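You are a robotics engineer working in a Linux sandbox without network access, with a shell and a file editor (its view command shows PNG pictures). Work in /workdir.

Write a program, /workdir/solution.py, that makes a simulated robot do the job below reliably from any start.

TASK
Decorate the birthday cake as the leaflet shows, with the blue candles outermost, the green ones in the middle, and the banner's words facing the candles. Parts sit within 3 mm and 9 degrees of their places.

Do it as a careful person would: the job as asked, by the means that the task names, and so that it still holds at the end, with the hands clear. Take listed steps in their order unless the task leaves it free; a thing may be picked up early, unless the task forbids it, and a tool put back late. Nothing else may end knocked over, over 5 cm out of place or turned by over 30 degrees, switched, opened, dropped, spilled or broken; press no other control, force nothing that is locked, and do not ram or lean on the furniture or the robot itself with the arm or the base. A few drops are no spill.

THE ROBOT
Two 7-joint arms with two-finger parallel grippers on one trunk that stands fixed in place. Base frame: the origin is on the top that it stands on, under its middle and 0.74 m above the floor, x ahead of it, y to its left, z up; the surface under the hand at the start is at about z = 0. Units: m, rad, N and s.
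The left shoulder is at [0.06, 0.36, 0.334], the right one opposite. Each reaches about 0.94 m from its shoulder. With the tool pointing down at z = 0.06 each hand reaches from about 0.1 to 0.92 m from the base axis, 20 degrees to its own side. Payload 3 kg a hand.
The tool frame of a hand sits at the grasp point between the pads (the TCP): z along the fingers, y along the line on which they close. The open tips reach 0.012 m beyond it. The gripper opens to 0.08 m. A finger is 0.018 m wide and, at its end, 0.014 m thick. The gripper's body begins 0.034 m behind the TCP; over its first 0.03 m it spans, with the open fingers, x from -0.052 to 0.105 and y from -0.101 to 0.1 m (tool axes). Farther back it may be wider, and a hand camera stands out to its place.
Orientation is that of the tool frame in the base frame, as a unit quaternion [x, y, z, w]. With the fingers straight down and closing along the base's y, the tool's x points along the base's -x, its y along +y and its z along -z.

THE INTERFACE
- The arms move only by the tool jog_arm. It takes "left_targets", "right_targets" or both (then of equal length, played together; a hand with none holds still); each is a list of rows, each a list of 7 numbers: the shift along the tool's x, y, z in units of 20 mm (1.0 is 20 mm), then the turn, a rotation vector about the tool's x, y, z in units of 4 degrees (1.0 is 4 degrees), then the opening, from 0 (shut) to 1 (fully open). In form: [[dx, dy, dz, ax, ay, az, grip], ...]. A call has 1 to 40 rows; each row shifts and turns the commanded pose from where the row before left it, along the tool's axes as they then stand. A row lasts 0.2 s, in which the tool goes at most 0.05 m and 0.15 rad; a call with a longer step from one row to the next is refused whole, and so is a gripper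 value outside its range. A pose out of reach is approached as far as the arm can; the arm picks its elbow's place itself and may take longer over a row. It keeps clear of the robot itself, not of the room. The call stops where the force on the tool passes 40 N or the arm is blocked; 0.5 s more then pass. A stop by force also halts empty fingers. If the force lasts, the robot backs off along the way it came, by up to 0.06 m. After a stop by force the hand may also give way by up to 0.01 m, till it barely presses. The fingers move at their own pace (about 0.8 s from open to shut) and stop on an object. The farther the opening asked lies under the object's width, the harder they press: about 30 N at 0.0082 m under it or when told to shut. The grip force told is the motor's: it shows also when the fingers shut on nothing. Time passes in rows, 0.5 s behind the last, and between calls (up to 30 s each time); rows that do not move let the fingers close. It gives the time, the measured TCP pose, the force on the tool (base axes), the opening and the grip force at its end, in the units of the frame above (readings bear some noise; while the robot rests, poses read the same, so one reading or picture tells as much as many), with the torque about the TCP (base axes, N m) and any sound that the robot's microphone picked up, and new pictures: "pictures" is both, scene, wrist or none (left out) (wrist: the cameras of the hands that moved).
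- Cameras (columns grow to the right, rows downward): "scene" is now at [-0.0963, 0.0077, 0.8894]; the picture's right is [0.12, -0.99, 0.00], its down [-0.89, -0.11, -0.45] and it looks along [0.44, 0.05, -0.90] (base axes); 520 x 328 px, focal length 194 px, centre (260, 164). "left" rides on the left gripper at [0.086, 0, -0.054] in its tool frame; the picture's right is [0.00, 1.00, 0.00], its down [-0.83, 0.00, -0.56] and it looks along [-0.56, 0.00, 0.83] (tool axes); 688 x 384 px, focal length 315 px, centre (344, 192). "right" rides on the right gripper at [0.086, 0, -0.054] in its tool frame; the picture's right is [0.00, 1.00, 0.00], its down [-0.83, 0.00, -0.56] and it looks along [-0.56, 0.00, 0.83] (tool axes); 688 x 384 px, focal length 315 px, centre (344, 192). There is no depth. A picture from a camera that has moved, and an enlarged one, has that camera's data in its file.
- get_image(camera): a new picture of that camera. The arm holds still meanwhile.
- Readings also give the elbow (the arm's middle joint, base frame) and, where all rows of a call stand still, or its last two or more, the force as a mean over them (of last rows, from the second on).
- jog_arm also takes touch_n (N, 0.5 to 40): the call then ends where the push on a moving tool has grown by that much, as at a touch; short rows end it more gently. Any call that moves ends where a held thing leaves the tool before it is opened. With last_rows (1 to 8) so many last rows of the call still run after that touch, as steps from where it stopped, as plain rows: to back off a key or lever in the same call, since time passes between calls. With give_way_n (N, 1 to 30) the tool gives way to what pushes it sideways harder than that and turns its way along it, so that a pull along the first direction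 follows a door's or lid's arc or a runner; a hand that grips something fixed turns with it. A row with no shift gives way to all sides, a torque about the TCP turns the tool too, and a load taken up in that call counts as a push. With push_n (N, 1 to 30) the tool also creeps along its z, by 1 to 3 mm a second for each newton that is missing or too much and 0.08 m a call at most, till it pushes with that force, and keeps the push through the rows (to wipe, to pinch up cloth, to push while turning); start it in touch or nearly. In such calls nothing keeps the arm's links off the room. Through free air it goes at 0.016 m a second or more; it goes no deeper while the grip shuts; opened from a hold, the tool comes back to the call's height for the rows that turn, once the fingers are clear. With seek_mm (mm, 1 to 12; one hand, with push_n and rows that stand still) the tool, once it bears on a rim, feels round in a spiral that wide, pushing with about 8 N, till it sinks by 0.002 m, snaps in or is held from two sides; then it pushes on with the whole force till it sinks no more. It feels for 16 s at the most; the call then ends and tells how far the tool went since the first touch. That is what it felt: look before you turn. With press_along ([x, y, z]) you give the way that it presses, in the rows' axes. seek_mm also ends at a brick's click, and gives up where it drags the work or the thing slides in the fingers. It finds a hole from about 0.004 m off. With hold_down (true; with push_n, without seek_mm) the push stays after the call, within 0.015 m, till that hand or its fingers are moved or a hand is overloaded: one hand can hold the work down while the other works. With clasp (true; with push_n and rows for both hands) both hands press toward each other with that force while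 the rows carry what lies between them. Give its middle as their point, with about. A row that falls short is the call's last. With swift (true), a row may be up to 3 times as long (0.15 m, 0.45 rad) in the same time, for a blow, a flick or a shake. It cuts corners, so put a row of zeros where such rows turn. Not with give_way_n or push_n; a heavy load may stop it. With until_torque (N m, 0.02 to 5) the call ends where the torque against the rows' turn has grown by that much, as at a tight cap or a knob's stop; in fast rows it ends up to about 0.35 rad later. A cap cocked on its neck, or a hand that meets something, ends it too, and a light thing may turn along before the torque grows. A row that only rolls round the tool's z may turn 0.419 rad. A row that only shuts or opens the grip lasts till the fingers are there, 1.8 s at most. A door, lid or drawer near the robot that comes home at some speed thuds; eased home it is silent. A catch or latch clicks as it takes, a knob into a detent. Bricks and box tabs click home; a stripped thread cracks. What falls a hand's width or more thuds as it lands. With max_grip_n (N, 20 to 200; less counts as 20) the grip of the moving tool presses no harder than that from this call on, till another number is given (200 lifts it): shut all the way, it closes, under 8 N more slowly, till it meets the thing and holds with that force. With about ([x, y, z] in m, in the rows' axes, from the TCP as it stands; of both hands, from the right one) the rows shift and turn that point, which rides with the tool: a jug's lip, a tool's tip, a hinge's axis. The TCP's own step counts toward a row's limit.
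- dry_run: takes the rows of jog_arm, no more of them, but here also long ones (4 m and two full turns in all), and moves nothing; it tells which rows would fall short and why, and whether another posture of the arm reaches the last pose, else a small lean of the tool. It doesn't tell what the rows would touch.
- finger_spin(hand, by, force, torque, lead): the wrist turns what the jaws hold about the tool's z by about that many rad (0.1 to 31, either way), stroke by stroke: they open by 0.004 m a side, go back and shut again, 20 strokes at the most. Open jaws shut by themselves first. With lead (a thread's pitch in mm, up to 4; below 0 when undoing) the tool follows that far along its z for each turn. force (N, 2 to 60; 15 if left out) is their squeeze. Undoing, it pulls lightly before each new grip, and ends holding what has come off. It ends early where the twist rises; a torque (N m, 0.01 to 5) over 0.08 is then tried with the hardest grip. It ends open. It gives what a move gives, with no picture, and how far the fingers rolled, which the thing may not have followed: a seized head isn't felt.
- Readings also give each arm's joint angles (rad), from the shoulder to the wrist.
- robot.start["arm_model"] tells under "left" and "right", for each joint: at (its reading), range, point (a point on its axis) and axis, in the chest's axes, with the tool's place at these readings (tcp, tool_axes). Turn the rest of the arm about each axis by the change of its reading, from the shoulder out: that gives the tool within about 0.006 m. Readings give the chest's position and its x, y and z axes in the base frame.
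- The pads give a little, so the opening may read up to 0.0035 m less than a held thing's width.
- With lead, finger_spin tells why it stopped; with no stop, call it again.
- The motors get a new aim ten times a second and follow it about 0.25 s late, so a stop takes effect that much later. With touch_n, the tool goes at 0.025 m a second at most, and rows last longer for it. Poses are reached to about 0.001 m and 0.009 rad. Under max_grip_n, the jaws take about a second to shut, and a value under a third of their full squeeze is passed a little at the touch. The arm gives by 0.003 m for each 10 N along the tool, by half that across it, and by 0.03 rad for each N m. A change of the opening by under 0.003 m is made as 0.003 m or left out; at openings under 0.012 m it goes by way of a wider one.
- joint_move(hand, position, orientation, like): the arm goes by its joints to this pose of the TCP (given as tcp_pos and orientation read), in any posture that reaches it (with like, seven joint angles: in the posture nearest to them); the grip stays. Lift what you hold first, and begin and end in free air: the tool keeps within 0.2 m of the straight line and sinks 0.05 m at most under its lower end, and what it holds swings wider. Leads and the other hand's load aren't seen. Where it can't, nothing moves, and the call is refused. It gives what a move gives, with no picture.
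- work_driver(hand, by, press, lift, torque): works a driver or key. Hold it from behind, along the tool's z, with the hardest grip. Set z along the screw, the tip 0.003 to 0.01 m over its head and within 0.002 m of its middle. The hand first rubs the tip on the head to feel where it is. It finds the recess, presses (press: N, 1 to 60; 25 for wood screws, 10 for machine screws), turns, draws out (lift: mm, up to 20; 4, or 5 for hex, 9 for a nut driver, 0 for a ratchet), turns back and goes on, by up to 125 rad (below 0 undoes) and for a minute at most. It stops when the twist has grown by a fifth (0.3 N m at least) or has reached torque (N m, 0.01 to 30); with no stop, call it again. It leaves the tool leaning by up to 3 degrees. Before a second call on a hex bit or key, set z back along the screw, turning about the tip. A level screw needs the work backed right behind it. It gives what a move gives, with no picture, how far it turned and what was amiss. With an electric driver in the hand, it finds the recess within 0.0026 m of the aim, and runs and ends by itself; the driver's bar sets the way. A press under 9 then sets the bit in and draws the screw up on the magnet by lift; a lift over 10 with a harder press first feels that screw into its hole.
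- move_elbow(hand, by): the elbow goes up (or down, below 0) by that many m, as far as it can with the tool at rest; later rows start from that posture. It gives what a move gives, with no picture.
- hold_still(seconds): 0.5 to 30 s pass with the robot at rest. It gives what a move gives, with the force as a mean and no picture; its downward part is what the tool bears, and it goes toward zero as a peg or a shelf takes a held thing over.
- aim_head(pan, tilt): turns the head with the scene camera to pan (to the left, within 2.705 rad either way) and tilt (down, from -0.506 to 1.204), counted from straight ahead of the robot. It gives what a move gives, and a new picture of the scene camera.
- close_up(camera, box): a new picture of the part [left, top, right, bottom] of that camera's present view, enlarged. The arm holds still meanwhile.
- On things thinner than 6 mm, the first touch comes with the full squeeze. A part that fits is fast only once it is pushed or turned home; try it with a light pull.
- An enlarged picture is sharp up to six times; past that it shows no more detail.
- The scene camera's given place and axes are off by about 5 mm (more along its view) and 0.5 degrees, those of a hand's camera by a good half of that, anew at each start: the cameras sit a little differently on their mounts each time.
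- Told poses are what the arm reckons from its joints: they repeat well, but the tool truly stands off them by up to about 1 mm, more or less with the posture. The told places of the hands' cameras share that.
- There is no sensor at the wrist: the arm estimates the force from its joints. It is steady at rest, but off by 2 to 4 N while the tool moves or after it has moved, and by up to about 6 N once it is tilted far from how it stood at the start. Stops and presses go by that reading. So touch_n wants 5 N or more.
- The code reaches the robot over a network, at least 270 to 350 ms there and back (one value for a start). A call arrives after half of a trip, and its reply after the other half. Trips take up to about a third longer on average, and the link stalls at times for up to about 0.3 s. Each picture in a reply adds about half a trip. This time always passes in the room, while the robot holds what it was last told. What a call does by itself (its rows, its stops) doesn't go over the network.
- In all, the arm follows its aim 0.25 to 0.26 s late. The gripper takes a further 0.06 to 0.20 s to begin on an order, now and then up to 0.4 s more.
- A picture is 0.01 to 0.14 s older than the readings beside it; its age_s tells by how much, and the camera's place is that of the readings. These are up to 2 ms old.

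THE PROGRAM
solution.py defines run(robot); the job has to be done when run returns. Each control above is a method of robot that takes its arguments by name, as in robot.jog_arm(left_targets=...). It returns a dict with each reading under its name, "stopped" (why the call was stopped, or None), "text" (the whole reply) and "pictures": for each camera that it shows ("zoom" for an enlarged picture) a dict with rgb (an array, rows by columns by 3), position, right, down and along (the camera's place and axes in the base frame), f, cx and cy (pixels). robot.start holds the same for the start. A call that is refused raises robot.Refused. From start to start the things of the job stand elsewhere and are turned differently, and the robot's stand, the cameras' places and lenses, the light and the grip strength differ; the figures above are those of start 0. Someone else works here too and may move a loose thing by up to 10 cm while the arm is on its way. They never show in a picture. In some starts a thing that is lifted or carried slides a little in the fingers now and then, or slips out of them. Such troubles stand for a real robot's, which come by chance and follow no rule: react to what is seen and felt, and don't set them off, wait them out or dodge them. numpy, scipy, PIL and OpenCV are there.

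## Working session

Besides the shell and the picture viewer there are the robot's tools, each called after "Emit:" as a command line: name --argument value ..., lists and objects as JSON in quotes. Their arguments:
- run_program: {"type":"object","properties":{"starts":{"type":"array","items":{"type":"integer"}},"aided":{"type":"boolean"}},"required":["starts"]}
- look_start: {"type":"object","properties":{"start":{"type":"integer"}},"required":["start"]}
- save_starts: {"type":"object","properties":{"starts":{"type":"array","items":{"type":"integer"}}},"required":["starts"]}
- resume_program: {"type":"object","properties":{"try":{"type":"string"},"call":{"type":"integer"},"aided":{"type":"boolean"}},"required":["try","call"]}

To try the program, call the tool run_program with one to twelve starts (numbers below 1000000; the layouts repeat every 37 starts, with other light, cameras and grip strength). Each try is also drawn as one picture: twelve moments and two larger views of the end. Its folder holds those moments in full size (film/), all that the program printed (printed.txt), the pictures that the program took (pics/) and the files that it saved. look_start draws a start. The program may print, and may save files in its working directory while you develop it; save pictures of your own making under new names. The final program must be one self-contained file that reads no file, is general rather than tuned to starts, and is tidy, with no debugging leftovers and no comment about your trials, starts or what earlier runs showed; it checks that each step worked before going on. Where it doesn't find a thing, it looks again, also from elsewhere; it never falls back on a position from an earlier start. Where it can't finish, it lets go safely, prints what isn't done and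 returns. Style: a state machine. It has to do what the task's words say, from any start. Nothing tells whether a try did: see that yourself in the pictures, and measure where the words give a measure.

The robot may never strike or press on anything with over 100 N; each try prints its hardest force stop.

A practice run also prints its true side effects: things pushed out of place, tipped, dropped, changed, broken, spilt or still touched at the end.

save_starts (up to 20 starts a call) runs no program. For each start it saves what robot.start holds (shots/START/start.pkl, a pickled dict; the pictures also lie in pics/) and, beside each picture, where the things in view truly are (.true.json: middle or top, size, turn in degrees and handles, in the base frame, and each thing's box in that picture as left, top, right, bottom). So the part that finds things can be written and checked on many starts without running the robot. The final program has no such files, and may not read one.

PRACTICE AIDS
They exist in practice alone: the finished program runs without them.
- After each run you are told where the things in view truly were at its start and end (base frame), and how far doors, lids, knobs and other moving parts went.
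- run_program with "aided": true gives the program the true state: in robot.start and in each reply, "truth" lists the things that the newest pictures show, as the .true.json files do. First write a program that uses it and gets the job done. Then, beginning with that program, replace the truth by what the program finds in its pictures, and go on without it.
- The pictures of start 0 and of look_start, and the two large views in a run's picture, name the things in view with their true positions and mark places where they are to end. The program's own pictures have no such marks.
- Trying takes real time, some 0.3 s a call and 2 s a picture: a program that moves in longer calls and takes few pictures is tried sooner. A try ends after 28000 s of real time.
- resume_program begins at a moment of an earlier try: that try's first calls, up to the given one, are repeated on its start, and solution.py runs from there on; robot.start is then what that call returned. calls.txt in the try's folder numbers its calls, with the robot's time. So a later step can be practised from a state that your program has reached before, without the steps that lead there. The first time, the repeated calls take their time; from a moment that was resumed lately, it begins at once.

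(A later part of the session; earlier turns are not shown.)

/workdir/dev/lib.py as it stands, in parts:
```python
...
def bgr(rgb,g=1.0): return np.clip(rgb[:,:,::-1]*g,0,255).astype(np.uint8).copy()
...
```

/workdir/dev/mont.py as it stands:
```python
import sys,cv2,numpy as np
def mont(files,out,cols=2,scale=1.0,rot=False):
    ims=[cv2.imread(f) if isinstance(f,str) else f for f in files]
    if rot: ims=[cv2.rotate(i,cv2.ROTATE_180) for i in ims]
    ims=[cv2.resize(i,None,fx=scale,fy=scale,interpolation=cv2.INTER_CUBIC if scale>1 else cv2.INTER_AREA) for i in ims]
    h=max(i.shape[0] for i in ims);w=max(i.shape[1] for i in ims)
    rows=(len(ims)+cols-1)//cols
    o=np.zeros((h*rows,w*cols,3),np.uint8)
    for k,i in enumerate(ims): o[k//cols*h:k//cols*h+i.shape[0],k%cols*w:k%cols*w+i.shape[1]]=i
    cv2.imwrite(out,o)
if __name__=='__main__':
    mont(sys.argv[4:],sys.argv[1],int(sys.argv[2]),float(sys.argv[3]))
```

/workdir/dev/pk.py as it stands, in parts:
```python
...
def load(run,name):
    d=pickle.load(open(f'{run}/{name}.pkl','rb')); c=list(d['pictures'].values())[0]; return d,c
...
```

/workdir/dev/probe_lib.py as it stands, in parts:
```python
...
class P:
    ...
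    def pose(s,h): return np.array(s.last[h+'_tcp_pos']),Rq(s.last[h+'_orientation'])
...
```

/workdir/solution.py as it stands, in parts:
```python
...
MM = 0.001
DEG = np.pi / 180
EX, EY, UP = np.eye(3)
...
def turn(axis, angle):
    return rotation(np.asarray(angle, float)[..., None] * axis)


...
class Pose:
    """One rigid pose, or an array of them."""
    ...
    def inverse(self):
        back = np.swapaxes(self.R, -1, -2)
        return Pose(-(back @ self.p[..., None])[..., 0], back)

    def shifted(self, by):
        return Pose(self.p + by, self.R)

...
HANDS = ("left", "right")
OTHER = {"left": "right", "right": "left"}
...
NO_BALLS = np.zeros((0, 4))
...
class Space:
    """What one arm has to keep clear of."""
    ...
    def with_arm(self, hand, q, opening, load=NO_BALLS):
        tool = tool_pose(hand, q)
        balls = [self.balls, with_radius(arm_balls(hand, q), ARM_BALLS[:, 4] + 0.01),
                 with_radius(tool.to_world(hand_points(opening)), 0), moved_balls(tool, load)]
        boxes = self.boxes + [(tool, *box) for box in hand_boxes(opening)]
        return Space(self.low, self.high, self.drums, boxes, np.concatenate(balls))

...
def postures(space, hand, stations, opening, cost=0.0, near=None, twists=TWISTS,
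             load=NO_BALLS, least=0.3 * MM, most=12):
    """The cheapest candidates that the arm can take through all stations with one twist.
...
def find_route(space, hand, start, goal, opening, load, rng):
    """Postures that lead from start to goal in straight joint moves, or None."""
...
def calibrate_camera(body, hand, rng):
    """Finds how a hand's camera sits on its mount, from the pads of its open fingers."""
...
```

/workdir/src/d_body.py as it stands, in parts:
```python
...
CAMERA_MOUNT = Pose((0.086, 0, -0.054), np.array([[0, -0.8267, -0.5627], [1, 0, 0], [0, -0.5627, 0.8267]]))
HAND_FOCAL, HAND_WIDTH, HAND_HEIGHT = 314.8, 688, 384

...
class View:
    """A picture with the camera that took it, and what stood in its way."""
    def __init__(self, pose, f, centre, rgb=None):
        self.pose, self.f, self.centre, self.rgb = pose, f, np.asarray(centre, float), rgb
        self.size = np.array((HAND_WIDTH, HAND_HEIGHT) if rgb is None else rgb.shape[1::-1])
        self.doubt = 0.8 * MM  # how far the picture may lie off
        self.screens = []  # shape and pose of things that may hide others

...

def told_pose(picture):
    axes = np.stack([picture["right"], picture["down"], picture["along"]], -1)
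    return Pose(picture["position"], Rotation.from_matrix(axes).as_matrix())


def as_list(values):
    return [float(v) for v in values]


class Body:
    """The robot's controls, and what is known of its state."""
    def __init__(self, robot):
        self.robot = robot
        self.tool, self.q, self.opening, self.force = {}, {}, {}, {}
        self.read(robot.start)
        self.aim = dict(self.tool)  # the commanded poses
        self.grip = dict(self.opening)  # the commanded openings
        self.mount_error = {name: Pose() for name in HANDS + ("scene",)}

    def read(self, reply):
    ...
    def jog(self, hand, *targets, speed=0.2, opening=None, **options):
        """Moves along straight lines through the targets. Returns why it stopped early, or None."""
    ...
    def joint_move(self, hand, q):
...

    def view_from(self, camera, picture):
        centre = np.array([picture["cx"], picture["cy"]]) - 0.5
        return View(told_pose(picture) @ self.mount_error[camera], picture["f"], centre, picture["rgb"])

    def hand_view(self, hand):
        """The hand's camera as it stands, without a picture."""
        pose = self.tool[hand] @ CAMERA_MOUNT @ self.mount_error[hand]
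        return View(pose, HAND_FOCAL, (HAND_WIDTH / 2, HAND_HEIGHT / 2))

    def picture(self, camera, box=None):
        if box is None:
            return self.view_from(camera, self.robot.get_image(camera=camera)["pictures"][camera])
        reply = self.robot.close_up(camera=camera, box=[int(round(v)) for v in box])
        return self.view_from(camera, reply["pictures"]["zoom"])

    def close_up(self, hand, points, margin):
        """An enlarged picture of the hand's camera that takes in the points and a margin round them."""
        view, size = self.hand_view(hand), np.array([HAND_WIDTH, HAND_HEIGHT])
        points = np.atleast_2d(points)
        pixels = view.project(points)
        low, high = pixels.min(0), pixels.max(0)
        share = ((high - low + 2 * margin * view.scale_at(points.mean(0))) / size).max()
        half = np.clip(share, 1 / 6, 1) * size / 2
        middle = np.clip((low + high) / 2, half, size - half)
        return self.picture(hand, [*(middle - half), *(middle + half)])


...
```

View /workdir/v/a.png

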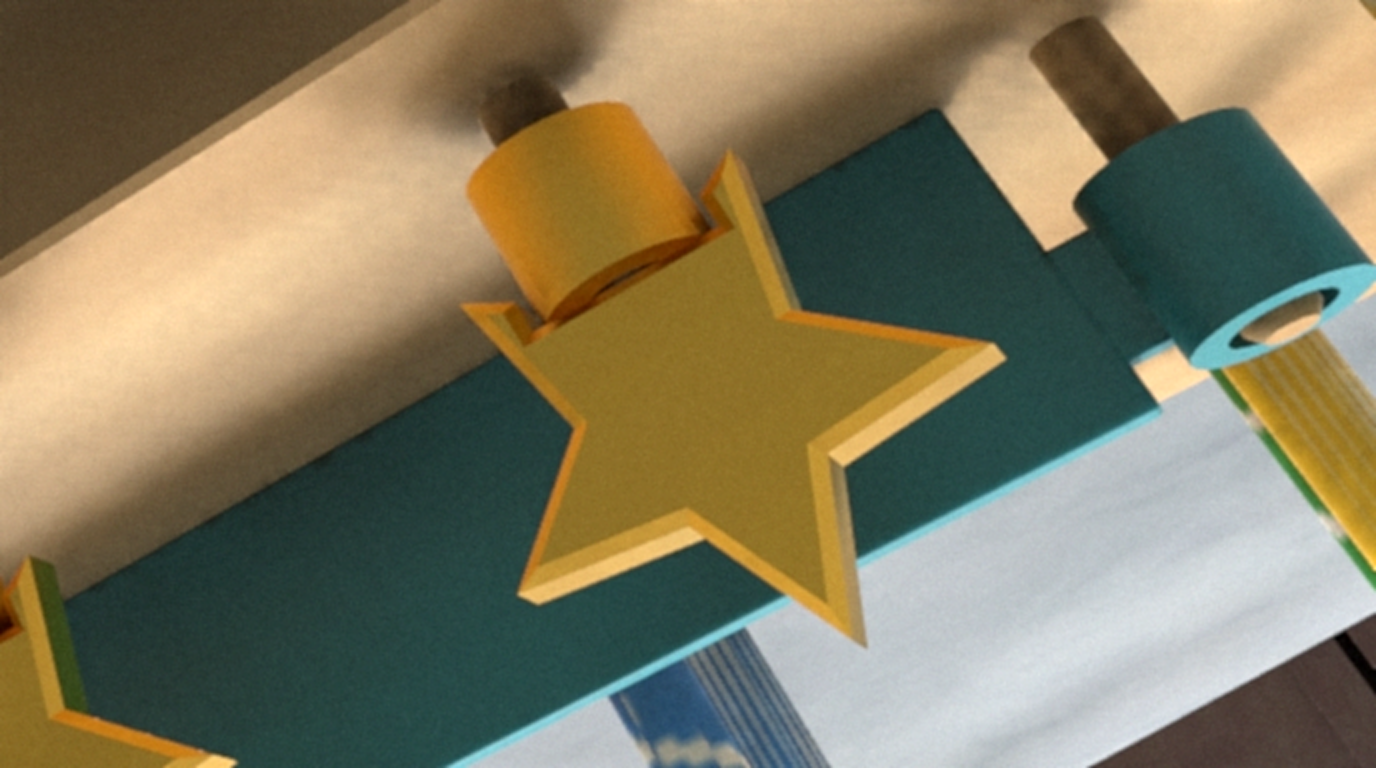

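```bash
cd /workdir && python3 - <<'E'
s=open('src/d_body.py').read()
old=s[s.index("    def view_from(self"):s.index("    def picture(self")]
new='''    def view_from(self, hand, picture):
        """The picture's own axes are fresher than the last reading; its place is taken from that reading."""
        axes = np.stack([picture["right"], picture["down"], picture["along"]], -1)
        self.tool[hand] = Pose(self.tool[hand].p, Rotation.from_matrix(axes).as_matrix() @ CAMERA_MOUNT.R.T)
        centre = np.array([picture["cx"], picture["cy"]]) - 0.5
        return View(self.camera(hand), picture["f"], centre, picture["rgb"])

    def camera(self, hand):
        return self.tool[hand] @ CAMERA_MOUNT @ self.mount_error[hand]

'''
s=s.replace(old,new)
s=s.replace('''    def picture(self, camera, box=None):
        if box is None:
            return self.view_from(camera, self.robot.get_image(camera=camera)["pictures"][camera])
        reply = self.robot.close_up(camera=camera, box=[int(round(v)) for v in box])
        return self.view_from(camera, reply["pictures"]["zoom"])
''','''    def picture(self, hand, box=None):
        if box is None:
            return self.view_from(hand, self.robot.get_image(camera=hand)["pictures"][hand])
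        reply = self.robot.close_up(camera=hand, box=[int(round(v)) for v in box])
        return self.view_from(hand, reply["pictures"]["zoom"])
''')
s=s.replace('''        view, size = self.hand_view(hand), np.array([HAND_WIDTH, HAND_HEIGHT])
''','''        lens = self.robot.start["pictures"][hand]
        view, size = View(self.camera(hand), lens["f"], (lens["cx"], lens["cy"])), PICTURE_SIZE
''')
s=s.replace("HAND_FOCAL, HAND_WIDTH, HAND_HEIGHT = 314.8, 688, 384","PICTURE_SIZE = np.array([688, 384])")
s=s.replace("np.array((HAND_WIDTH, HAND_HEIGHT) if rgb is None else rgb.shape[1::-1])","PICTURE_SIZE if rgb is None else np.array(rgb.shape[1::-1])")
s=s.replace('''{name: Pose() for name in HANDS + ("scene",)}''','''{hand: Pose() for hand in HANDS}''')
a=s.index("def told_pose"); b=s.index("def as_list")
tp=s[a:b]; s=s[:a]+s[b:]
open('src/d_body.py','w').write(s)
open('dev/lib.py','a').write(tp)
E
cat > dev/rec.py <<'E'
import pickle,time
class Spy:
    """passes calls on to the robot; keeps the truth and counts calls"""
    def __init__(s,robot): s.r=robot; s.start=robot.start; s.Refused=robot.Refused; s.truth=robot.start.get('truth',[]); s.calls=0; s.time=0; s.last=None
    def __getattr__(s,name):
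        f=getattr(s.r,name)
        def call(**k):
            s.calls+=1; r=f(**k); s.truth=r.get('truth',s.truth); s.time=r.get('time',s.time); s.last=r; return r
        return call
E
cat > dev/p5.py <<'E'
rng=np.random.default_rng(0)
def run(robot):
    robot=Spy(robot); b=Body(robot); out=[]
    for h in HANDS: b.jog(h,b.aim[h].shifted(UP*(.44-b.aim[h].p[2])))
    sp=Space(np.array([-.5,-.52,0]),np.array([.735,1.2,1.2]))
    sp.drums+=[(0.06,.36,.09,.3),(0.06,-.36,.09,.3),(-.1,0,.07,1.)]
    sp.boxes+=[(Pose(),np.array([.4,-2,0]),np.array([1,2,.28])),(Pose(),np.array([.2,-2,0]),np.array([1,2,.17]))]
    for h,y in (('left',.4),('right',-.37),('left',.02)):
        n=200; X=np.array([.38,y,0])
        cam=Pose(np.array([.36,y,.56])+.015*rng.normal(size=(n,3)),turn(EY,-rng.uniform(0,12,n)*DEG)@turn(UP,rng.normal(size=n)*5*DEG)@np.array([[0,1,0],[1,0,0],[0,0,-1.]]))
        T=cam@CAMERA_MOUNT.inverse()
        o=OTHER[h]; s=sp.with_arm(o,b.q[o],.08)
        for p in postures(s,h,[T],.08,0.,b.q[h],least=.02):
            r=find_route(s,h,b.q[h],p.q[0],.08,NO_BALLS,rng)
            if r:
                for q in r: b.joint_move(h,q)
                break
        else: print('no way',h,y)
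        if y!=.02: ok=calibrate_camera(b,h,rng); print(h,ok,np.round(b.mount_error[h].p/MM,1))
        v=b.picture(h); d=dict(hand=h,p=v.pose.p,R=v.pose.R,f=v.f,c=v.centre,rgb=v.rgb,q=dict(b.q),truth=list(robot.truth),tiles=[])
        if h=='left':
            for box in ((100,0,444,192),(244,0,588,192),(100,150,444,342),(244,150,588,342)):
                v=b.picture(h,box); d['tiles'].append((v.f,v.centre,v.rgb)); d['truth']+=robot.truth
        out.append(d)
    pickle.dump(out,open('survey.pkl','wb'))
E
cat src/*.py dev/rec.py dev/p5.py > solution.py
```

```text
(no output)
```

Emit:
run_program --starts '[0,3,4,6,8,9,11,13,16,17,18,19]' --aided true

```text
start 0: the program ran to its end; ended at 18 s after 20 calls; force stops 0; side effects: none; picture: runs/007_start0/film.png
truly, at the start (base frame, m): birthday cake middle [0.351, 0.041, 0.047], turned -91.0 degrees; birthday banner middle [0.334, -0.259, 0.038], turned -97.0 degrees; cake leaflet middle [0.631, 0.039, 0.133], turned -85.0 degrees; candle stand middle [0.308, -0.256, 0.026], turned -97.0 degrees
truly, at the end (base frame, m): birthday cake middle [0.351, 0.041, 0.047], turned -91.0 degrees; sugar rose middle [0.344, 0.469, 0.02], turned 118.0 degrees; sugar rose middle [0.517, 0.259, 0.02], turned -154.0 degrees; sugar rose middle [0.378, 0.245, 0.02], turned 14.0 degrees; candle holder middle [0.373, 0.517, 0.013], turned -36.0 degrees; candle holder middle [0.49, 0.35, 0.013], turned 65.0 degrees; candle holder middle [0.151, 0.252, 0.008], turned 106.0 degrees; candle holder middle [0.449, 0.542, 0.008], turned -171.0 degrees; candle holder middle [0.153, 0.109, 0.013], turned 29.0 degrees; candle holder middle [0.494, 0.319, 0.013], turned 58.0 degrees; blue candle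 middle [0.288, -0.254, 0.043], turned -97.0 degrees; yellow candle middle [0.251, -0.189, 0.043], turned -97.0 degrees; green candle middle [0.237, -0.308, 0.043], turned -97.0 degrees; green candle middle [0.295, -0.194, 0.043], turned -97.0 degrees; yellow candle middle [0.281, -0.314, 0.043], turned -97.0 degrees; blue candle middle [0.244, -0.249, 0.043], turned -97.0 degrees
left True [-0.2  0.5  7.8]
right True [ 1.2  1.1 -5.6]

start 3: the program ran to its end; ended at 18 s after 20 calls; force stops 0; side effects: none; picture: runs/007_start3/film.png
truly, at the start (base frame, m): birthday cake middle [0.302, 0.108, 0.047], turned 95.0 degrees; sugar rose middle [0.229, 0.314, 0.02], turned -104.0 degrees; candle holder middle [0.59, 0.365, 0.008], turned 14.0 degrees; candle holder middle [0.62, 0.275, 0.012], turned -23.0 degrees; striped banner post middle [0.425, -0.155, 0.081], turned -76.0 degrees; striped banner post middle [0.46, -0.302, 0.081], turned -76.0 degrees; birthday banner middle [0.402, -0.239, 0.038], turned -76.0 degrees; gold star middle [0.438, -0.202, 0.048], turned -76.0 degrees; gold star middle [0.451, -0.256, 0.048], turned -76.0 degrees; candle stand middle [0.377, -0.246, 0.026], turned -76.0 degrees; cake leaflet middle [0.629, 0.016, 0.133], turned -90.0 degrees
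truly, at the end (base frame, m): birthday cake middle [0.302, 0.108, 0.047], turned 95.0 degrees; sugar rose middle [0.392, 0.483, 0.02], turned 88.0 degrees; sugar rose middle [0.576, 0.296, 0.021], turned -163.0 degrees; sugar rose middle [0.229, 0.314, 0.02], turned -104.0 degrees; candle holder middle [0.59, 0.365, 0.008], turned 14.0 degrees; candle holder middle [0.62, 0.275, 0.012], turned -23.0 degrees; candle holder middle [0.456, 0.521, 0.013], turned -75.0 degrees; candle holder middle [0.18, 0.466, 0.012], turned 16.0 degrees; candle holder middle [0.47, 0.124, 0.013], turned 105.0 degrees; candle holder middle [0.368, 0.467, 0.008], turned 164.0 degrees; blue candle middle [0.357, -0.25, 0.043], turned -76.0 degrees; yellow candle middle [0.3, -0.202, 0.043], turned -76.0 degrees; green candle middle [0.328, -0.319, 0.043], turned -76.0 degrees; green candle middle [0.343, -0.192, 0.043], turned -76.0 degrees; yellow candle middle [0.371, -0.309, 0.043], turned -76.0 degrees; blue candle middle [0.314, -0.261, 0.043], turned -76.0 degrees
left True [-2.3  2.1  6.6]
right True [ 0.1 -2.1  1.3]

start 4: the program ran to its end; ended at 17 s after 20 calls; force stops 0; side effects: none; picture: runs/007_start4/film.png
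truly, at the start (base frame, m): birthday cake middle [0.261, -0.261, 0.047], turned 0.0 degrees; sugar rose middle [0.489, -0.146, 0.021], turned 14.0 degrees; sugar rose middle [0.406, -0.099, 0.02], turned -21.0 degrees; sugar rose middle [0.501, -0.237, 0.021], turned 34.0 degrees; candle holder middle [0.333, -0.08, 0.012], turned -7.0 degrees; candle holder middle [0.399, -0.365, 0.008], turned -136.0 degrees; candle holder middle [0.514, 0.117, 0.013], turned 97.0 degrees; striped banner post middle [0.356, -0.473, 0.081], turned -96.0 degrees; striped banner post middle [0.339, -0.623, 0.081], turned -96.0 degrees; birthday banner middle [0.306, -0.544, 0.038], turned -96.0 degrees; gold star middle [0.353, -0.521, 0.048], turned -96.0 degrees; gold star middle [0.347, -0.577, 0.048], turned -96.0 degrees; cake leaflet middle [0.625, -0.265, 0.133], turned -88.0 degrees; candle stand middle [0.28, -0.541, 0.026], turned -96.0 degrees; rose stand middle [0.357, 0.055, 0.015], turned -90.0 degrees
truly, at the end (base frame, m): birthday cake middle [0.261, -0.261, 0.047], turned 0.0 degrees; sugar rose middle [0.489, -0.146, 0.021], turned 14.0 degrees; sugar rose middle [0.406, -0.099, 0.02], turned -21.0 degrees; sugar rose middle [0.501, -0.237, 0.021], turned 34.0 degrees; candle holder middle [0.333, -0.08, 0.012], turned -7.0 degrees; candle holder middle [0.214, -0.047, 0.013], turned 64.0 degrees; candle holder middle [0.399, -0.365, 0.008], turned -136.0 degrees; candle holder middle [0.312, 0.217, 0.012], turned 170.0 degrees; candle holder middle [0.514, 0.117, 0.013], turned 97.0 degrees; blue candle middle [0.26, -0.539, 0.043], turned -96.0 degrees; yellow candle middle [0.222, -0.475, 0.043], turned -96.0 degrees; green candle middle [0.209,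 -0.594, 0.043], turned -96.0 degrees; green candle middle [0.267, -0.479, 0.043], turned -96.0 degrees; yellow candle middle [0.254, -0.599, 0.043], turned -96.0 degrees; blue candle middle [0.215, -0.534, 0.043], turned -96.0 degrees; striped banner post middle [0.356, -0.473, 0.081], turned -96.0 degrees
left True [-0.2  0.  -5.7]
right True [-0.4 -2.7 -0.7]

start 6: the program ran to its end; ended at 19 s after 20 calls; force stops 0; side effects: none; picture: runs/007_start6/film.png
truly, at the start (base frame, m): birthday cake middle [0.365, -0.339, 0.047], turned -88.0 degrees; sugar rose middle [0.182, -0.02, 0.02], turned 148.0 degrees; sugar rose middle [0.488, -0.05, 0.02], turned 6.0 degrees; sugar rose middle [0.506, -0.127, 0.021], turned -154.0 degrees; candle holder middle [0.516, -0.164, 0.008], turned -169.0 degrees; candle holder middle [0.638, -0.072, 0.013], turned 85.0 degrees; blue candle middle [0.205, -0.589, 0.043], turned -97.0 degrees; yellow candle middle [0.168, -0.524, 0.043], turned -97.0 degrees; green candle middle [0.152, -0.643, 0.043], turned -97.0 degrees; green candle middle [0.212, -0.53, 0.043], turned -97.0 degrees; yellow candle middle [0.197, -0.649, 0.043], turned -97.0 degrees; blue candle middle [0.16, -0.583, 0.043], turned -97.0 degrees; striped banner post middle [0.302, -0.525, 0.081], turned -97.0 degrees; striped banner post middle [0.282, -0.675, 0.081], turned -97.0 degrees; birthday banner middle [0.25, -0.595, 0.038], turned -97.0 degrees; gold star middle [0.297, -0.573, 0.048], turned -97.0 degrees
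truly, at the end (base frame, m): birthday cake middle [0.365, -0.339, 0.047], turned -88.0 degrees; sugar rose middle [0.182, -0.02, 0.02], turned 148.0 degrees; sugar rose middle [0.488, -0.05, 0.02], turned 6.0 degrees; sugar rose middle [0.506, -0.127, 0.021], turned -154.0 degrees; candle holder middle [0.114, -0.158, 0.008], turned 115.0 degrees; candle holder middle [0.293, -0.184, 0.008], turned 36.0 degrees; candle holder middle [0.197, -0.062, 0.013], turned -81.0 degrees; candle holder middle [0.516, -0.164, 0.008], turned -169.0 degrees; candle holder middle [0.638, -0.072, 0.013], turned 85.0 degrees; candle holder middle [0.295, 0.08, 0.013], turned 141.0 degrees; blue candle middle [0.205, -0.589, 0.043], turned -97.0 degrees; yellow candle middle [0.168, -0.524, 0.043], turned -97.0 degrees; green candle middle [0.152, -0.643, 0.043], turned -97.0 degrees; green candle middle [0.212, -0.53, 0.043], turned -97.0 degrees; yellow candle middle [0.197, -0.649, 0.043], turned -97.0 degrees; blue candle middle [0.16, -0.583, 0.043], turned -97.0 degrees
left True [ 0.9  0.6 -3.7]
right True [-1.3  0.1 -0.8]

start 8: the program ran to its end; ended at 19 s after 20 calls; force stops 0; side effects: none; picture: runs/007_start8/film.png
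truly, at the start (base frame, m): birthday cake middle [0.336, -0.157, 0.047], turned -84.0 degrees; sugar rose middle [0.481, 0.105, 0.02], turned 153.0 degrees; sugar rose middle [0.464, 0.319, 0.02], turned 85.0 degrees; sugar rose middle [0.513, 0.196, 0.021], turned -65.0 degrees; blue candle middle [0.327, -0.418, 0.043], turned -96.0 degrees; green candle middle [0.334, -0.358, 0.043], turned -96.0 degrees; yellow candle middle [0.321, -0.477, 0.043], turned -96.0 degrees; striped banner post middle [0.423, -0.351, 0.081], turned -96.0 degrees; striped banner post middle [0.406, -0.501, 0.081], turned -96.0 degrees; birthday banner middle [0.373, -0.423, 0.038], turned -96.0 degrees; gold star middle [0.42, -0.4, 0.048], turned -96.0 degrees; gold star middle [0.414, -0.455, 0.048], turned -96.0 degrees; cake leaflet middle [0.619, -0.151, 0.133], turned -84.0 degrees; candle stand middle [0.347, -0.42, 0.026], turned -96.0 degrees; rose stand middle [0.357, 0.155, 0.015], turned -90.0 degrees
truly, at the end (base frame, m): birthday cake middle [0.336, -0.157, 0.047], turned -84.0 degrees; sugar rose middle [0.481, 0.105, 0.02], turned 153.0 degrees; sugar rose middle [0.464, 0.319, 0.02], turned 85.0 degrees; sugar rose middle [0.513, 0.196, 0.021], turned -65.0 degrees; candle holder middle [0.36, 0.267, 0.008], turned 113.0 degrees; candle holder middle [0.33, 0.254, 0.026], turned 165.0 degrees; candle holder middle [0.151, -0.041, 0.012], turned 59.0 degrees; candle holder middle [0.37, 0.013, 0.008], turned 64.0 degrees; blue candle middle [0.327, -0.418, 0.043], turned -96.0 degrees; yellow candle middle [0.289, -0.353, 0.043], turned -96.0 degrees; green candle middle [0.276, -0.472, 0.043], turned -96.0 degrees; green candle middle [0.334, -0.358,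 0.043], turned -96.0 degrees; yellow candle middle [0.321, -0.477, 0.043], turned -96.0 degrees; blue candle middle [0.282, -0.413, 0.043], turned -96.0 degrees; striped banner post middle [0.423, -0.351, 0.081], turned -96.0 degrees; striped banner post middle [0.406, -0.501, 0.081], turned -96.0 degrees
left True [ 0.9  0.5 -5.6]
right True [-2.   0.9 -3.8]

start 9: the program ran to its end; ended at 18 s after 20 calls; force stops 0; side effects: none; picture: runs/007_start9/film.png
truly, at the start (base frame, m): birthday cake middle [0.353, 0.06, 0.047], turned -92.0 degrees; sugar rose middle [0.682, 0.38, 0.021], turned -48.0 degrees; sugar rose middle [0.567, 0.335, 0.021], turned 81.0 degrees; sugar rose middle [0.249, 0.419, 0.02], turned 161.0 degrees; birthday banner middle [0.364, -0.194, 0.038], turned -94.0 degrees; cake leaflet middle [0.636, 0.05, 0.133], turned -86.0 degrees; candle stand middle [0.338, -0.193, 0.026], turned -94.0 degrees; rose stand middle [0.357, 0.355, 0.015], turned -90.0 degrees
truly, at the end (base frame, m): birthday cake middle [0.353, 0.06, 0.047], turned -92.0 degrees; sugar rose middle [0.682, 0.38, 0.021], turned -48.0 degrees; sugar rose middle [0.567, 0.335, 0.021], turned 81.0 degrees; sugar rose middle [0.249, 0.419, 0.02], turned 161.0 degrees; candle holder middle [0.16, 0.177, 0.013], turned 87.0 degrees; candle holder middle [0.259, 0.201, 0.013], turned 56.0 degrees; candle holder middle [0.237, 0.312, 0.008], turned -29.0 degrees; candle holder middle [0.453, 0.243, 0.013], turned 149.0 degrees; candle holder middle [0.116, 0.121, 0.013], turned -89.0 degrees; candle holder middle [0.353, 0.511, 0.013], turned 150.0 degrees; blue candle middle [0.318, -0.191, 0.043], turned -94.0 degrees; yellow candle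 middle [0.277, -0.128, 0.043], turned -94.0 degrees; green candle middle [0.269, -0.248, 0.043], turned -94.0 degrees; green candle middle [0.322, -0.131, 0.043], turned -94.0 degrees; yellow candle middle [0.314, -0.251, 0.043], turned -94.0 degrees; blue candle middle [0.273, -0.188, 0.043], turned -94.0 degrees
left True [ 1.7 -1.6 -2.4]
right True [-2.4  0.2  3.6]

start 11: the program ran to its end; ended at 18 s after 20 calls; force stops 0; side effects: none; picture: runs/007_start11/film.png
truly, at the start (base frame, m): birthday cake middle [0.393, -0.058, 0.047], turned -90.0 degrees; sugar rose middle [0.683, 0.248, 0.021], turned -174.0 degrees; sugar rose middle [0.177, 0.229, 0.021], turned -149.0 degrees; sugar rose middle [0.412, 0.127, 0.011], turned -120.0 degrees; candle holder middle [0.367, 0.42, 0.008], turned 68.0 degrees; candle holder middle [0.168, 0.109, 0.013], turned -138.0 degrees; candle holder middle [0.187, 0.191, 0.013], turned -104.0 degrees; striped banner post middle [0.481, -0.241, 0.081], turned -86.0 degrees; striped banner post middle [0.49, -0.392, 0.081], turned -86.0 degrees; birthday banner middle [0.444, -0.32, 0.038], turned -86.0 degrees; gold star middle [0.486, -0.289, 0.048], turned -86.0 degrees; gold star middle [0.489, -0.345, 0.048], turned -86.0 degrees; cake leaflet middle [0.647, -0.034, 0.133], turned -91.0 degrees; candle stand middle [0.418, -0.322, 0.026], turned -86.0 degrees; rose stand middle [0.357, 0.255, 0.015], turned -90.0 degrees
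truly, at the end (base frame, m): birthday cake middle [0.393, -0.058, 0.047], turned -90.0 degrees; sugar rose middle [0.683, 0.248, 0.021], turned -174.0 degrees; sugar rose middle [0.177, 0.229, 0.021], turned -149.0 degrees; sugar rose middle [0.412, 0.127, 0.011], turned -120.0 degrees; candle holder middle [0.566, 0.385, 0.012], turned -156.0 degrees; candle holder middle [0.408, 0.385, 0.013], turned 67.0 degrees; candle holder middle [0.367, 0.42, 0.008], turned 68.0 degrees; candle holder middle [0.168, 0.109, 0.013], turned -138.0 degrees; candle holder middle [0.187, 0.191, 0.013], turned -104.0 degrees; candle holder middle [0.249, 0.087, 0.013], turned 170.0 degrees; blue candle middle [0.398, -0.323, 0.043], turned -86.0 degrees; yellow candle middle [0.349, -0.266, 0.043], turned -86.0 degrees; green candle middle [0.356, -0.386, 0.043], turned -86.0 degrees; green candle middle [0.394, -0.263, 0.043], turned -86.0 degrees; yellow candle middle [0.401, -0.383, 0.043], turned -86.0 degrees; blue candle middle [0.353, -0.326, 0.043], turned -86.0 degrees
left True [ 0.8 -0.8  0.8]
right True [ 0.4  0.3 -5.2]

start 13: the program ran to its end; ended at 19 s after 20 calls; force stops 0; side effects: none; picture: runs/007_start13/film.png
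truly, at the start (base frame, m): birthday cake middle [0.365, -0.099, 0.047], turned -99.0 degrees; sugar rose middle [0.534, 0.09, 0.02], turned 137.0 degrees; sugar rose middle [0.593, 0.25, 0.021], turned -30.0 degrees; sugar rose middle [0.243, 0.247, 0.02], turned -40.0 degrees; candle holder middle [0.221, 0.307, 0.013], turned 3.0 degrees; striped banner post middle [0.377, -0.321, 0.081], turned -86.0 degrees; striped banner post middle [0.387, -0.472, 0.081], turned -86.0 degrees; birthday banner middle [0.34, -0.4, 0.038], turned -86.0 degrees; cake leaflet middle [0.645, -0.071, 0.133], turned -91.0 degrees; candle stand middle [0.314, -0.402, 0.026], turned -86.0 degrees; rose stand middle [0.357, 0.205, 0.015], turned -90.0 degrees
truly, at the end (base frame, m): birthday cake middle [0.365, -0.099, 0.047], turned -99.0 degrees; sugar rose middle [0.534, 0.09, 0.02], turned 137.0 degrees; sugar rose middle [0.593, 0.25, 0.021], turned -30.0 degrees; sugar rose middle [0.243, 0.247, 0.02], turned -40.0 degrees; candle holder middle [0.353, 0.372, 0.013], turned 64.0 degrees; candle holder middle [0.221, 0.307, 0.013], turned 3.0 degrees; candle holder middle [0.309, 0.087, 0.008], turned 23.0 degrees; candle holder middle [0.455, 0.386, 0.013], turned -29.0 degrees; candle holder middle [0.21, 0.332, 0.008], turned -102.0 degrees; candle holder middle [0.401, 0.075, 0.012], turned -91.0 degrees; blue candle middle [0.294, -0.403, 0.043], turned -86.0 degrees; yellow candle middle [0.246, -0.346, 0.043], turned -86.0 degrees; green candle middle [0.253, -0.466, 0.043], turned -86.0 degrees; green candle middle [0.29, -0.343, 0.043], turned -86.0 degrees; yellow candle middle [0.298, -0.463, 0.043], turned -86.0 degrees; blue candle middle [0.249, -0.406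, 0.043], turned -86.0 degrees
left True [0.5 0.9 3.8]
right True [-0.5  1.3 -2.3]

start 16: the program ran to its end; ended at 17 s after 20 calls; force stops 0; side effects: none; picture: runs/007_start16/film.png
truly, at the start (base frame, m): 
truly, at the end (base frame, m): 
left True [ 0.3 -0.7 -3.5]
right True [ 4.  -1.3 -0.9]

start 17: the program ran to its end; ended at 19 s after 20 calls; force stops 0; side effects: none; picture: runs/007_start17/film.png
truly, at the start (base frame, m): birthday cake middle [0.362, -0.047, 0.047], turned 105.0 degrees; sugar rose middle [0.164, 0.262, 0.011], turned 112.0 degrees; sugar rose middle [0.166, 0.217, 0.02], turned -173.0 degrees; sugar rose middle [0.504, 0.189, 0.021], turned 145.0 degrees; candle holder middle [0.578, 0.162, 0.013], turned 150.0 degrees; candle holder middle [0.533, 0.253, 0.008], turned -58.0 degrees; striped banner post middle [0.42, -0.291, 0.081], turned -107.0 degrees; striped banner post middle [0.377, -0.435, 0.081], turned -107.0 degrees; birthday banner middle [0.358, -0.352, 0.038], turned -107.0 degrees; gold star middle [0.409, -0.338, 0.048], turned -107.0 degrees; cake leaflet middle [0.635, -0.105, 0.133], turned -90.0 degrees; candle stand middle [0.333, -0.345, 0.026], turned -107.0 degrees; rose stand middle [0.357, 0.255, 0.015], turned -90.0 degrees
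truly, at the end (base frame, m): birthday cake middle [0.362, -0.047, 0.047], turned 105.0 degrees; sugar rose middle [0.164, 0.262, 0.011], turned 112.0 degrees; sugar rose middle [0.166, 0.217, 0.02], turned -173.0 degrees; sugar rose middle [0.504, 0.189, 0.021], turned 145.0 degrees; candle holder middle [0.152, 0.037, 0.008], turned -164.0 degrees; candle holder middle [0.253, 0.435, 0.008], turned -103.0 degrees; candle holder middle [0.344, 0.426, 0.008], turned 52.0 degrees; candle holder middle [0.578, 0.162, 0.013], turned 150.0 degrees; candle holder middle [0.47, 0.358, 0.013], turned 93.0 degrees; candle holder middle [0.533, 0.253, 0.008], turned -58.0 degrees; blue candle middle [0.314, -0.339, 0.043], turned -107.0 degrees; yellow candle middle [0.288, -0.269, 0.043], turned -107.0 degrees; green candle middle [0.254, -0.384, 0.043], turned -107.0 degrees; green candle middle [0.331, -0.281, 0.043], turned -107.0 degrees; yellow candle middle [0.297, -0.396, 0.043], turned -107.0 degrees; blue candle middle [0.271, -0.326, 0.043], turned -107.0 degrees
left True [-1.2 -1.8 -0. ]
right True [ 1.6  2.7 -1.7]

start 18: the program ran to its end; ended at 18 s after 20 calls; force stops 0; side effects: none; picture: runs/007_start18/film.png
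truly, at the start (base frame, m): birthday cake middle [0.364, -0.314, 0.047], turned -90.0 degrees; sugar rose middle [0.552, -0.084, 0.02], turned 56.0 degrees; sugar rose middle [0.549, 0.015, 0.021], turned -71.0 degrees; sugar rose middle [0.171, -0.071, 0.021], turned -12.0 degrees; candle holder middle [0.273, -0.193, 0.013], turned 158.0 degrees; green candle middle [0.267, -0.559, 0.043], turned -126.0 degrees; striped banner post middle [0.348, -0.596, 0.081], turned -126.0 degrees; striped banner post middle [0.26, -0.719, 0.081], turned -126.0 degrees; birthday banner middle [0.269, -0.634, 0.038], turned -126.0 degrees; gold star middle [0.321, -0.637, 0.048], turned -126.0 degrees; gold star middle [0.288, -0.683, 0.048], turned -126.0 degrees; candle stand middle [0.248, -0.619, 0.026], turned -126.0 degrees; rose stand middle [0.357, -0.045, 0.015], turned -90.0 degrees; cake leaflet middle [0.634, -0.437, 0.133], turned -86.0 degrees; candy cane middle [0.467, 0.211, 0.044], turned -90.0 degrees; candy cane middle [0.427, 0.211, 0.044], turned -90.0 degrees
truly, at the end (base frame, m): birthday cake middle [0.364, -0.314, 0.047], turned -90.0 degrees; sugar rose middle [0.552, -0.084, 0.02], turned 56.0 degrees; sugar rose middle [0.549, 0.015, 0.021], turned -71.0 degrees; sugar rose middle [0.171, -0.071, 0.021], turned -12.0 degrees; candle holder middle [0.273, -0.193, 0.013], turned 158.0 degrees; candle holder middle [0.178, -0.369, 0.013], turned -80.0 degrees; candle holder middle [0.347, 0.138, 0.013], turned -175.0 degrees; candle holder middle [0.188, -0.234, 0.013], turned -13.0 degrees; candle holder middle [0.212, -0.015, 0.013], turned -122.0 degrees; candle holder middle [0.23, -0.11, 0.013], turned -126.0 degrees; blue candle middle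 [0.232, -0.607, 0.043], turned -126.0 degrees; yellow candle middle [0.23, -0.532, 0.043], turned -126.0 degrees; green candle middle [0.16, -0.63, 0.043], turned -126.0 degrees; green candle middle [0.267, -0.559, 0.043], turned -126.0 degrees; yellow candle middle [0.197, -0.656, 0.043], turned -126.0 degrees; blue candle middle [0.195, -0.581, 0.043], turned -126.0 degrees
left True [-2.8 -1.7 -0.7]
right True [2.  0.1 1.4]

start 19: the program ran to its end; ended at 17 s after 20 calls; force stops 0; side effects: none; picture: runs/007_start19/film.png
truly, at the start (base frame, m): birthday cake middle [0.257, -0.149, 0.047], turned 175.0 degrees; sugar rose middle [0.199, 0.054, 0.02], turned -129.0 degrees; sugar rose middle [0.172, 0.234, 0.02], turned 170.0 degrees; sugar rose middle [0.454, -0.041, 0.02], turned 104.0 degrees; candle holder middle [0.534, 0.2, 0.008], turned -6.0 degrees; candle holder middle [0.527, 0.152, 0.013], turned 66.0 degrees; candle holder middle [0.132, 0.161, 0.012], turned 29.0 degrees; candle holder middle [0.241, 0.172, 0.012], turned 137.0 degrees; candle holder middle [0.511, -0.006, 0.008], turned 130.0 degrees; candle holder middle [0.469, 0.059, 0.013], turned -68.0 degrees; blue candle middle [0.365, -0.43, 0.043], turned -92.0 degrees; yellow candle middle [0.322, -0.369, 0.043], turned -92.0 degrees; green candle middle [0.318, -0.489, 0.043], turned -92.0 degrees; green candle middle [0.367, -0.37, 0.043], turned -92.0 degrees; yellow candle middle [0.363, -0.49, 0.043], turned -92.0 degrees; blue candle middle [0.32, -0.429, 0.043], turned -92.0 degrees
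truly, at the end (base frame, m): birthday cake middle [0.257, -0.149, 0.047], turned 175.0 degrees; sugar rose middle [0.199, 0.054, 0.02], turned -129.0 degrees; sugar rose middle [0.172, 0.234, 0.02], turned 170.0 degrees; sugar rose middle [0.454, -0.041, 0.02], turned 104.0 degrees; candle holder middle [0.534, 0.2, 0.008], turned -6.0 degrees; candle holder middle [0.527, 0.152, 0.013], turned 66.0 degrees; candle holder middle [0.132, 0.161, 0.012], turned 29.0 degrees; candle holder middle [0.241, 0.172, 0.012], turned 137.0 degrees; candle holder middle [0.511, -0.006, 0.008], turned 130.0 degrees; candle holder middle [0.469, 0.059, 0.013], turned -68.0 degrees; blue candle middle [0.365, -0.43, 0.043], turned -92.0 degrees; yellow candle middle [0.322, -0.369, 0.043], turned -92.0 degrees; green candle middle [0.318, -0.489, 0.043], turned -92.0 degrees; green candle middle [0.367, -0.37, 0.043], turned -92.0 degrees; yellow candle middle [0.363, -0.49, 0.043], turned -92.0 degrees; blue candle middle [0.32, -0.429, 0.043], turned -92.0 degrees
left True [ 0.4  1.  -0.5]
right True [ 3.5 -4.3  6.3]
```

```bash
cd /workdir && cat >> dev/lib.py <<'E'
def survey(s):
    out=pickle.load(open(f'/workdir/runs/007_start{s}/survey.pkl','rb')); T={}
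    for d in out:
        d['view']=View(Pose(d['p'],d['R']),d['f'],d['c'],d['rgb']); d['tviews']=[View(Pose(d['p'],d['R']),*t) for t in d['tiles']]
        for t in d['truth']: T[(t['name'],tuple(t['centre']))]=t
    return out,list(T.values())
SURVEYED=[0, 3, 4, 6, 8, 9, 11, 13, 16, 17, 18, 19]
E
python3 - <<'E'
import sys; sys.path.insert(0,'/workdir/dev')
from lib import *
ims=[]
for s in SURVEYED:
    D,T=survey(s)
    g=lambda n:[(t['centre'][0],t['centre'][1],t['yaw']) for t in T if t['name']==n]
    print(s,g('birthday cake'),g('rose stand'),g('garden cookie rack'),g('candle stand'),[t['tilt'] for t in T if t['name']=='sugar rose'],[t['tilt'] for t in T if t['name']=='candle holder'])
    if s in (0,4,8,16,18): ims+=[bgr(D[i]['rgb']) for i in (1,2,0)]
print({(t['name'],tuple(t['size'])) for t in T})
mont(ims,'v/a.png',3,.75)
E
```

```text
0 [(0.351, 0.041, -91.0)] [(0.357, 0.355, -90.0)] [] [] [143, 144, 143] [111, 111, 68, 111, 111, 68]
3 [(0.302, 0.108, 95.0)] [] [] [(0.377, -0.246, -76.0)] [143, 180, 143] [69, 108, 111, 111, 69, 108]
4 [(0.261, -0.261, 0.0)] [] [] [] [180, 143, 180] [108, 111, 68, 108, 111, 111]
6 [(0.365, -0.339, -88.0)] [] [] [] [144, 143, 180] [68, 111, 69, 111, 111, 68]
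8 [(0.336, -0.157, -84.0)] [] [] [] [143, 143, 180] [108, 68, 8, 108, 68, 69]
9 [(0.353, 0.06, -92.0)] [(0.357, 0.355, -90.0)] [] [] [180, 180, 143] [111, 111, 69, 111, 111, 111]
11 [(0.393, -0.058, -90.0)] [] [] [] [180, 180, 68] [108, 111, 69, 111, 111, 111]
13 [(0.365, -0.099, -99.0)] [] [] [] [143, 180, 144] [111, 111, 69, 111, 68, 108]
16 [] [] [] [] [] []
17 [(0.362, -0.047, 105.0)] [] [] [] [67, 144, 180] [68, 68, 69, 111, 111, 68]
18 [(0.364, -0.314, -90.0)] [] [] [] [143, 180, 180] [111, 111, 111, 111, 111, 111]
19 [(0.257, -0.149, 175.0)] [] [] [] [143, 144, 144] [69, 111, 108, 108, 68, 111]
{('sugar rose', (0.029, 0.029, 0.042)), ('blue candle', (0.008, 0.008, 0.074)), ('yellow candle', (0.008, 0.008, 0.074)), ('birthday cake', (0.25, 0.25, 0.094)), ('candle holder', (0.022, 0.022, 0.037)), ('green candle', (0.008, 0.008, 0.074))}
```

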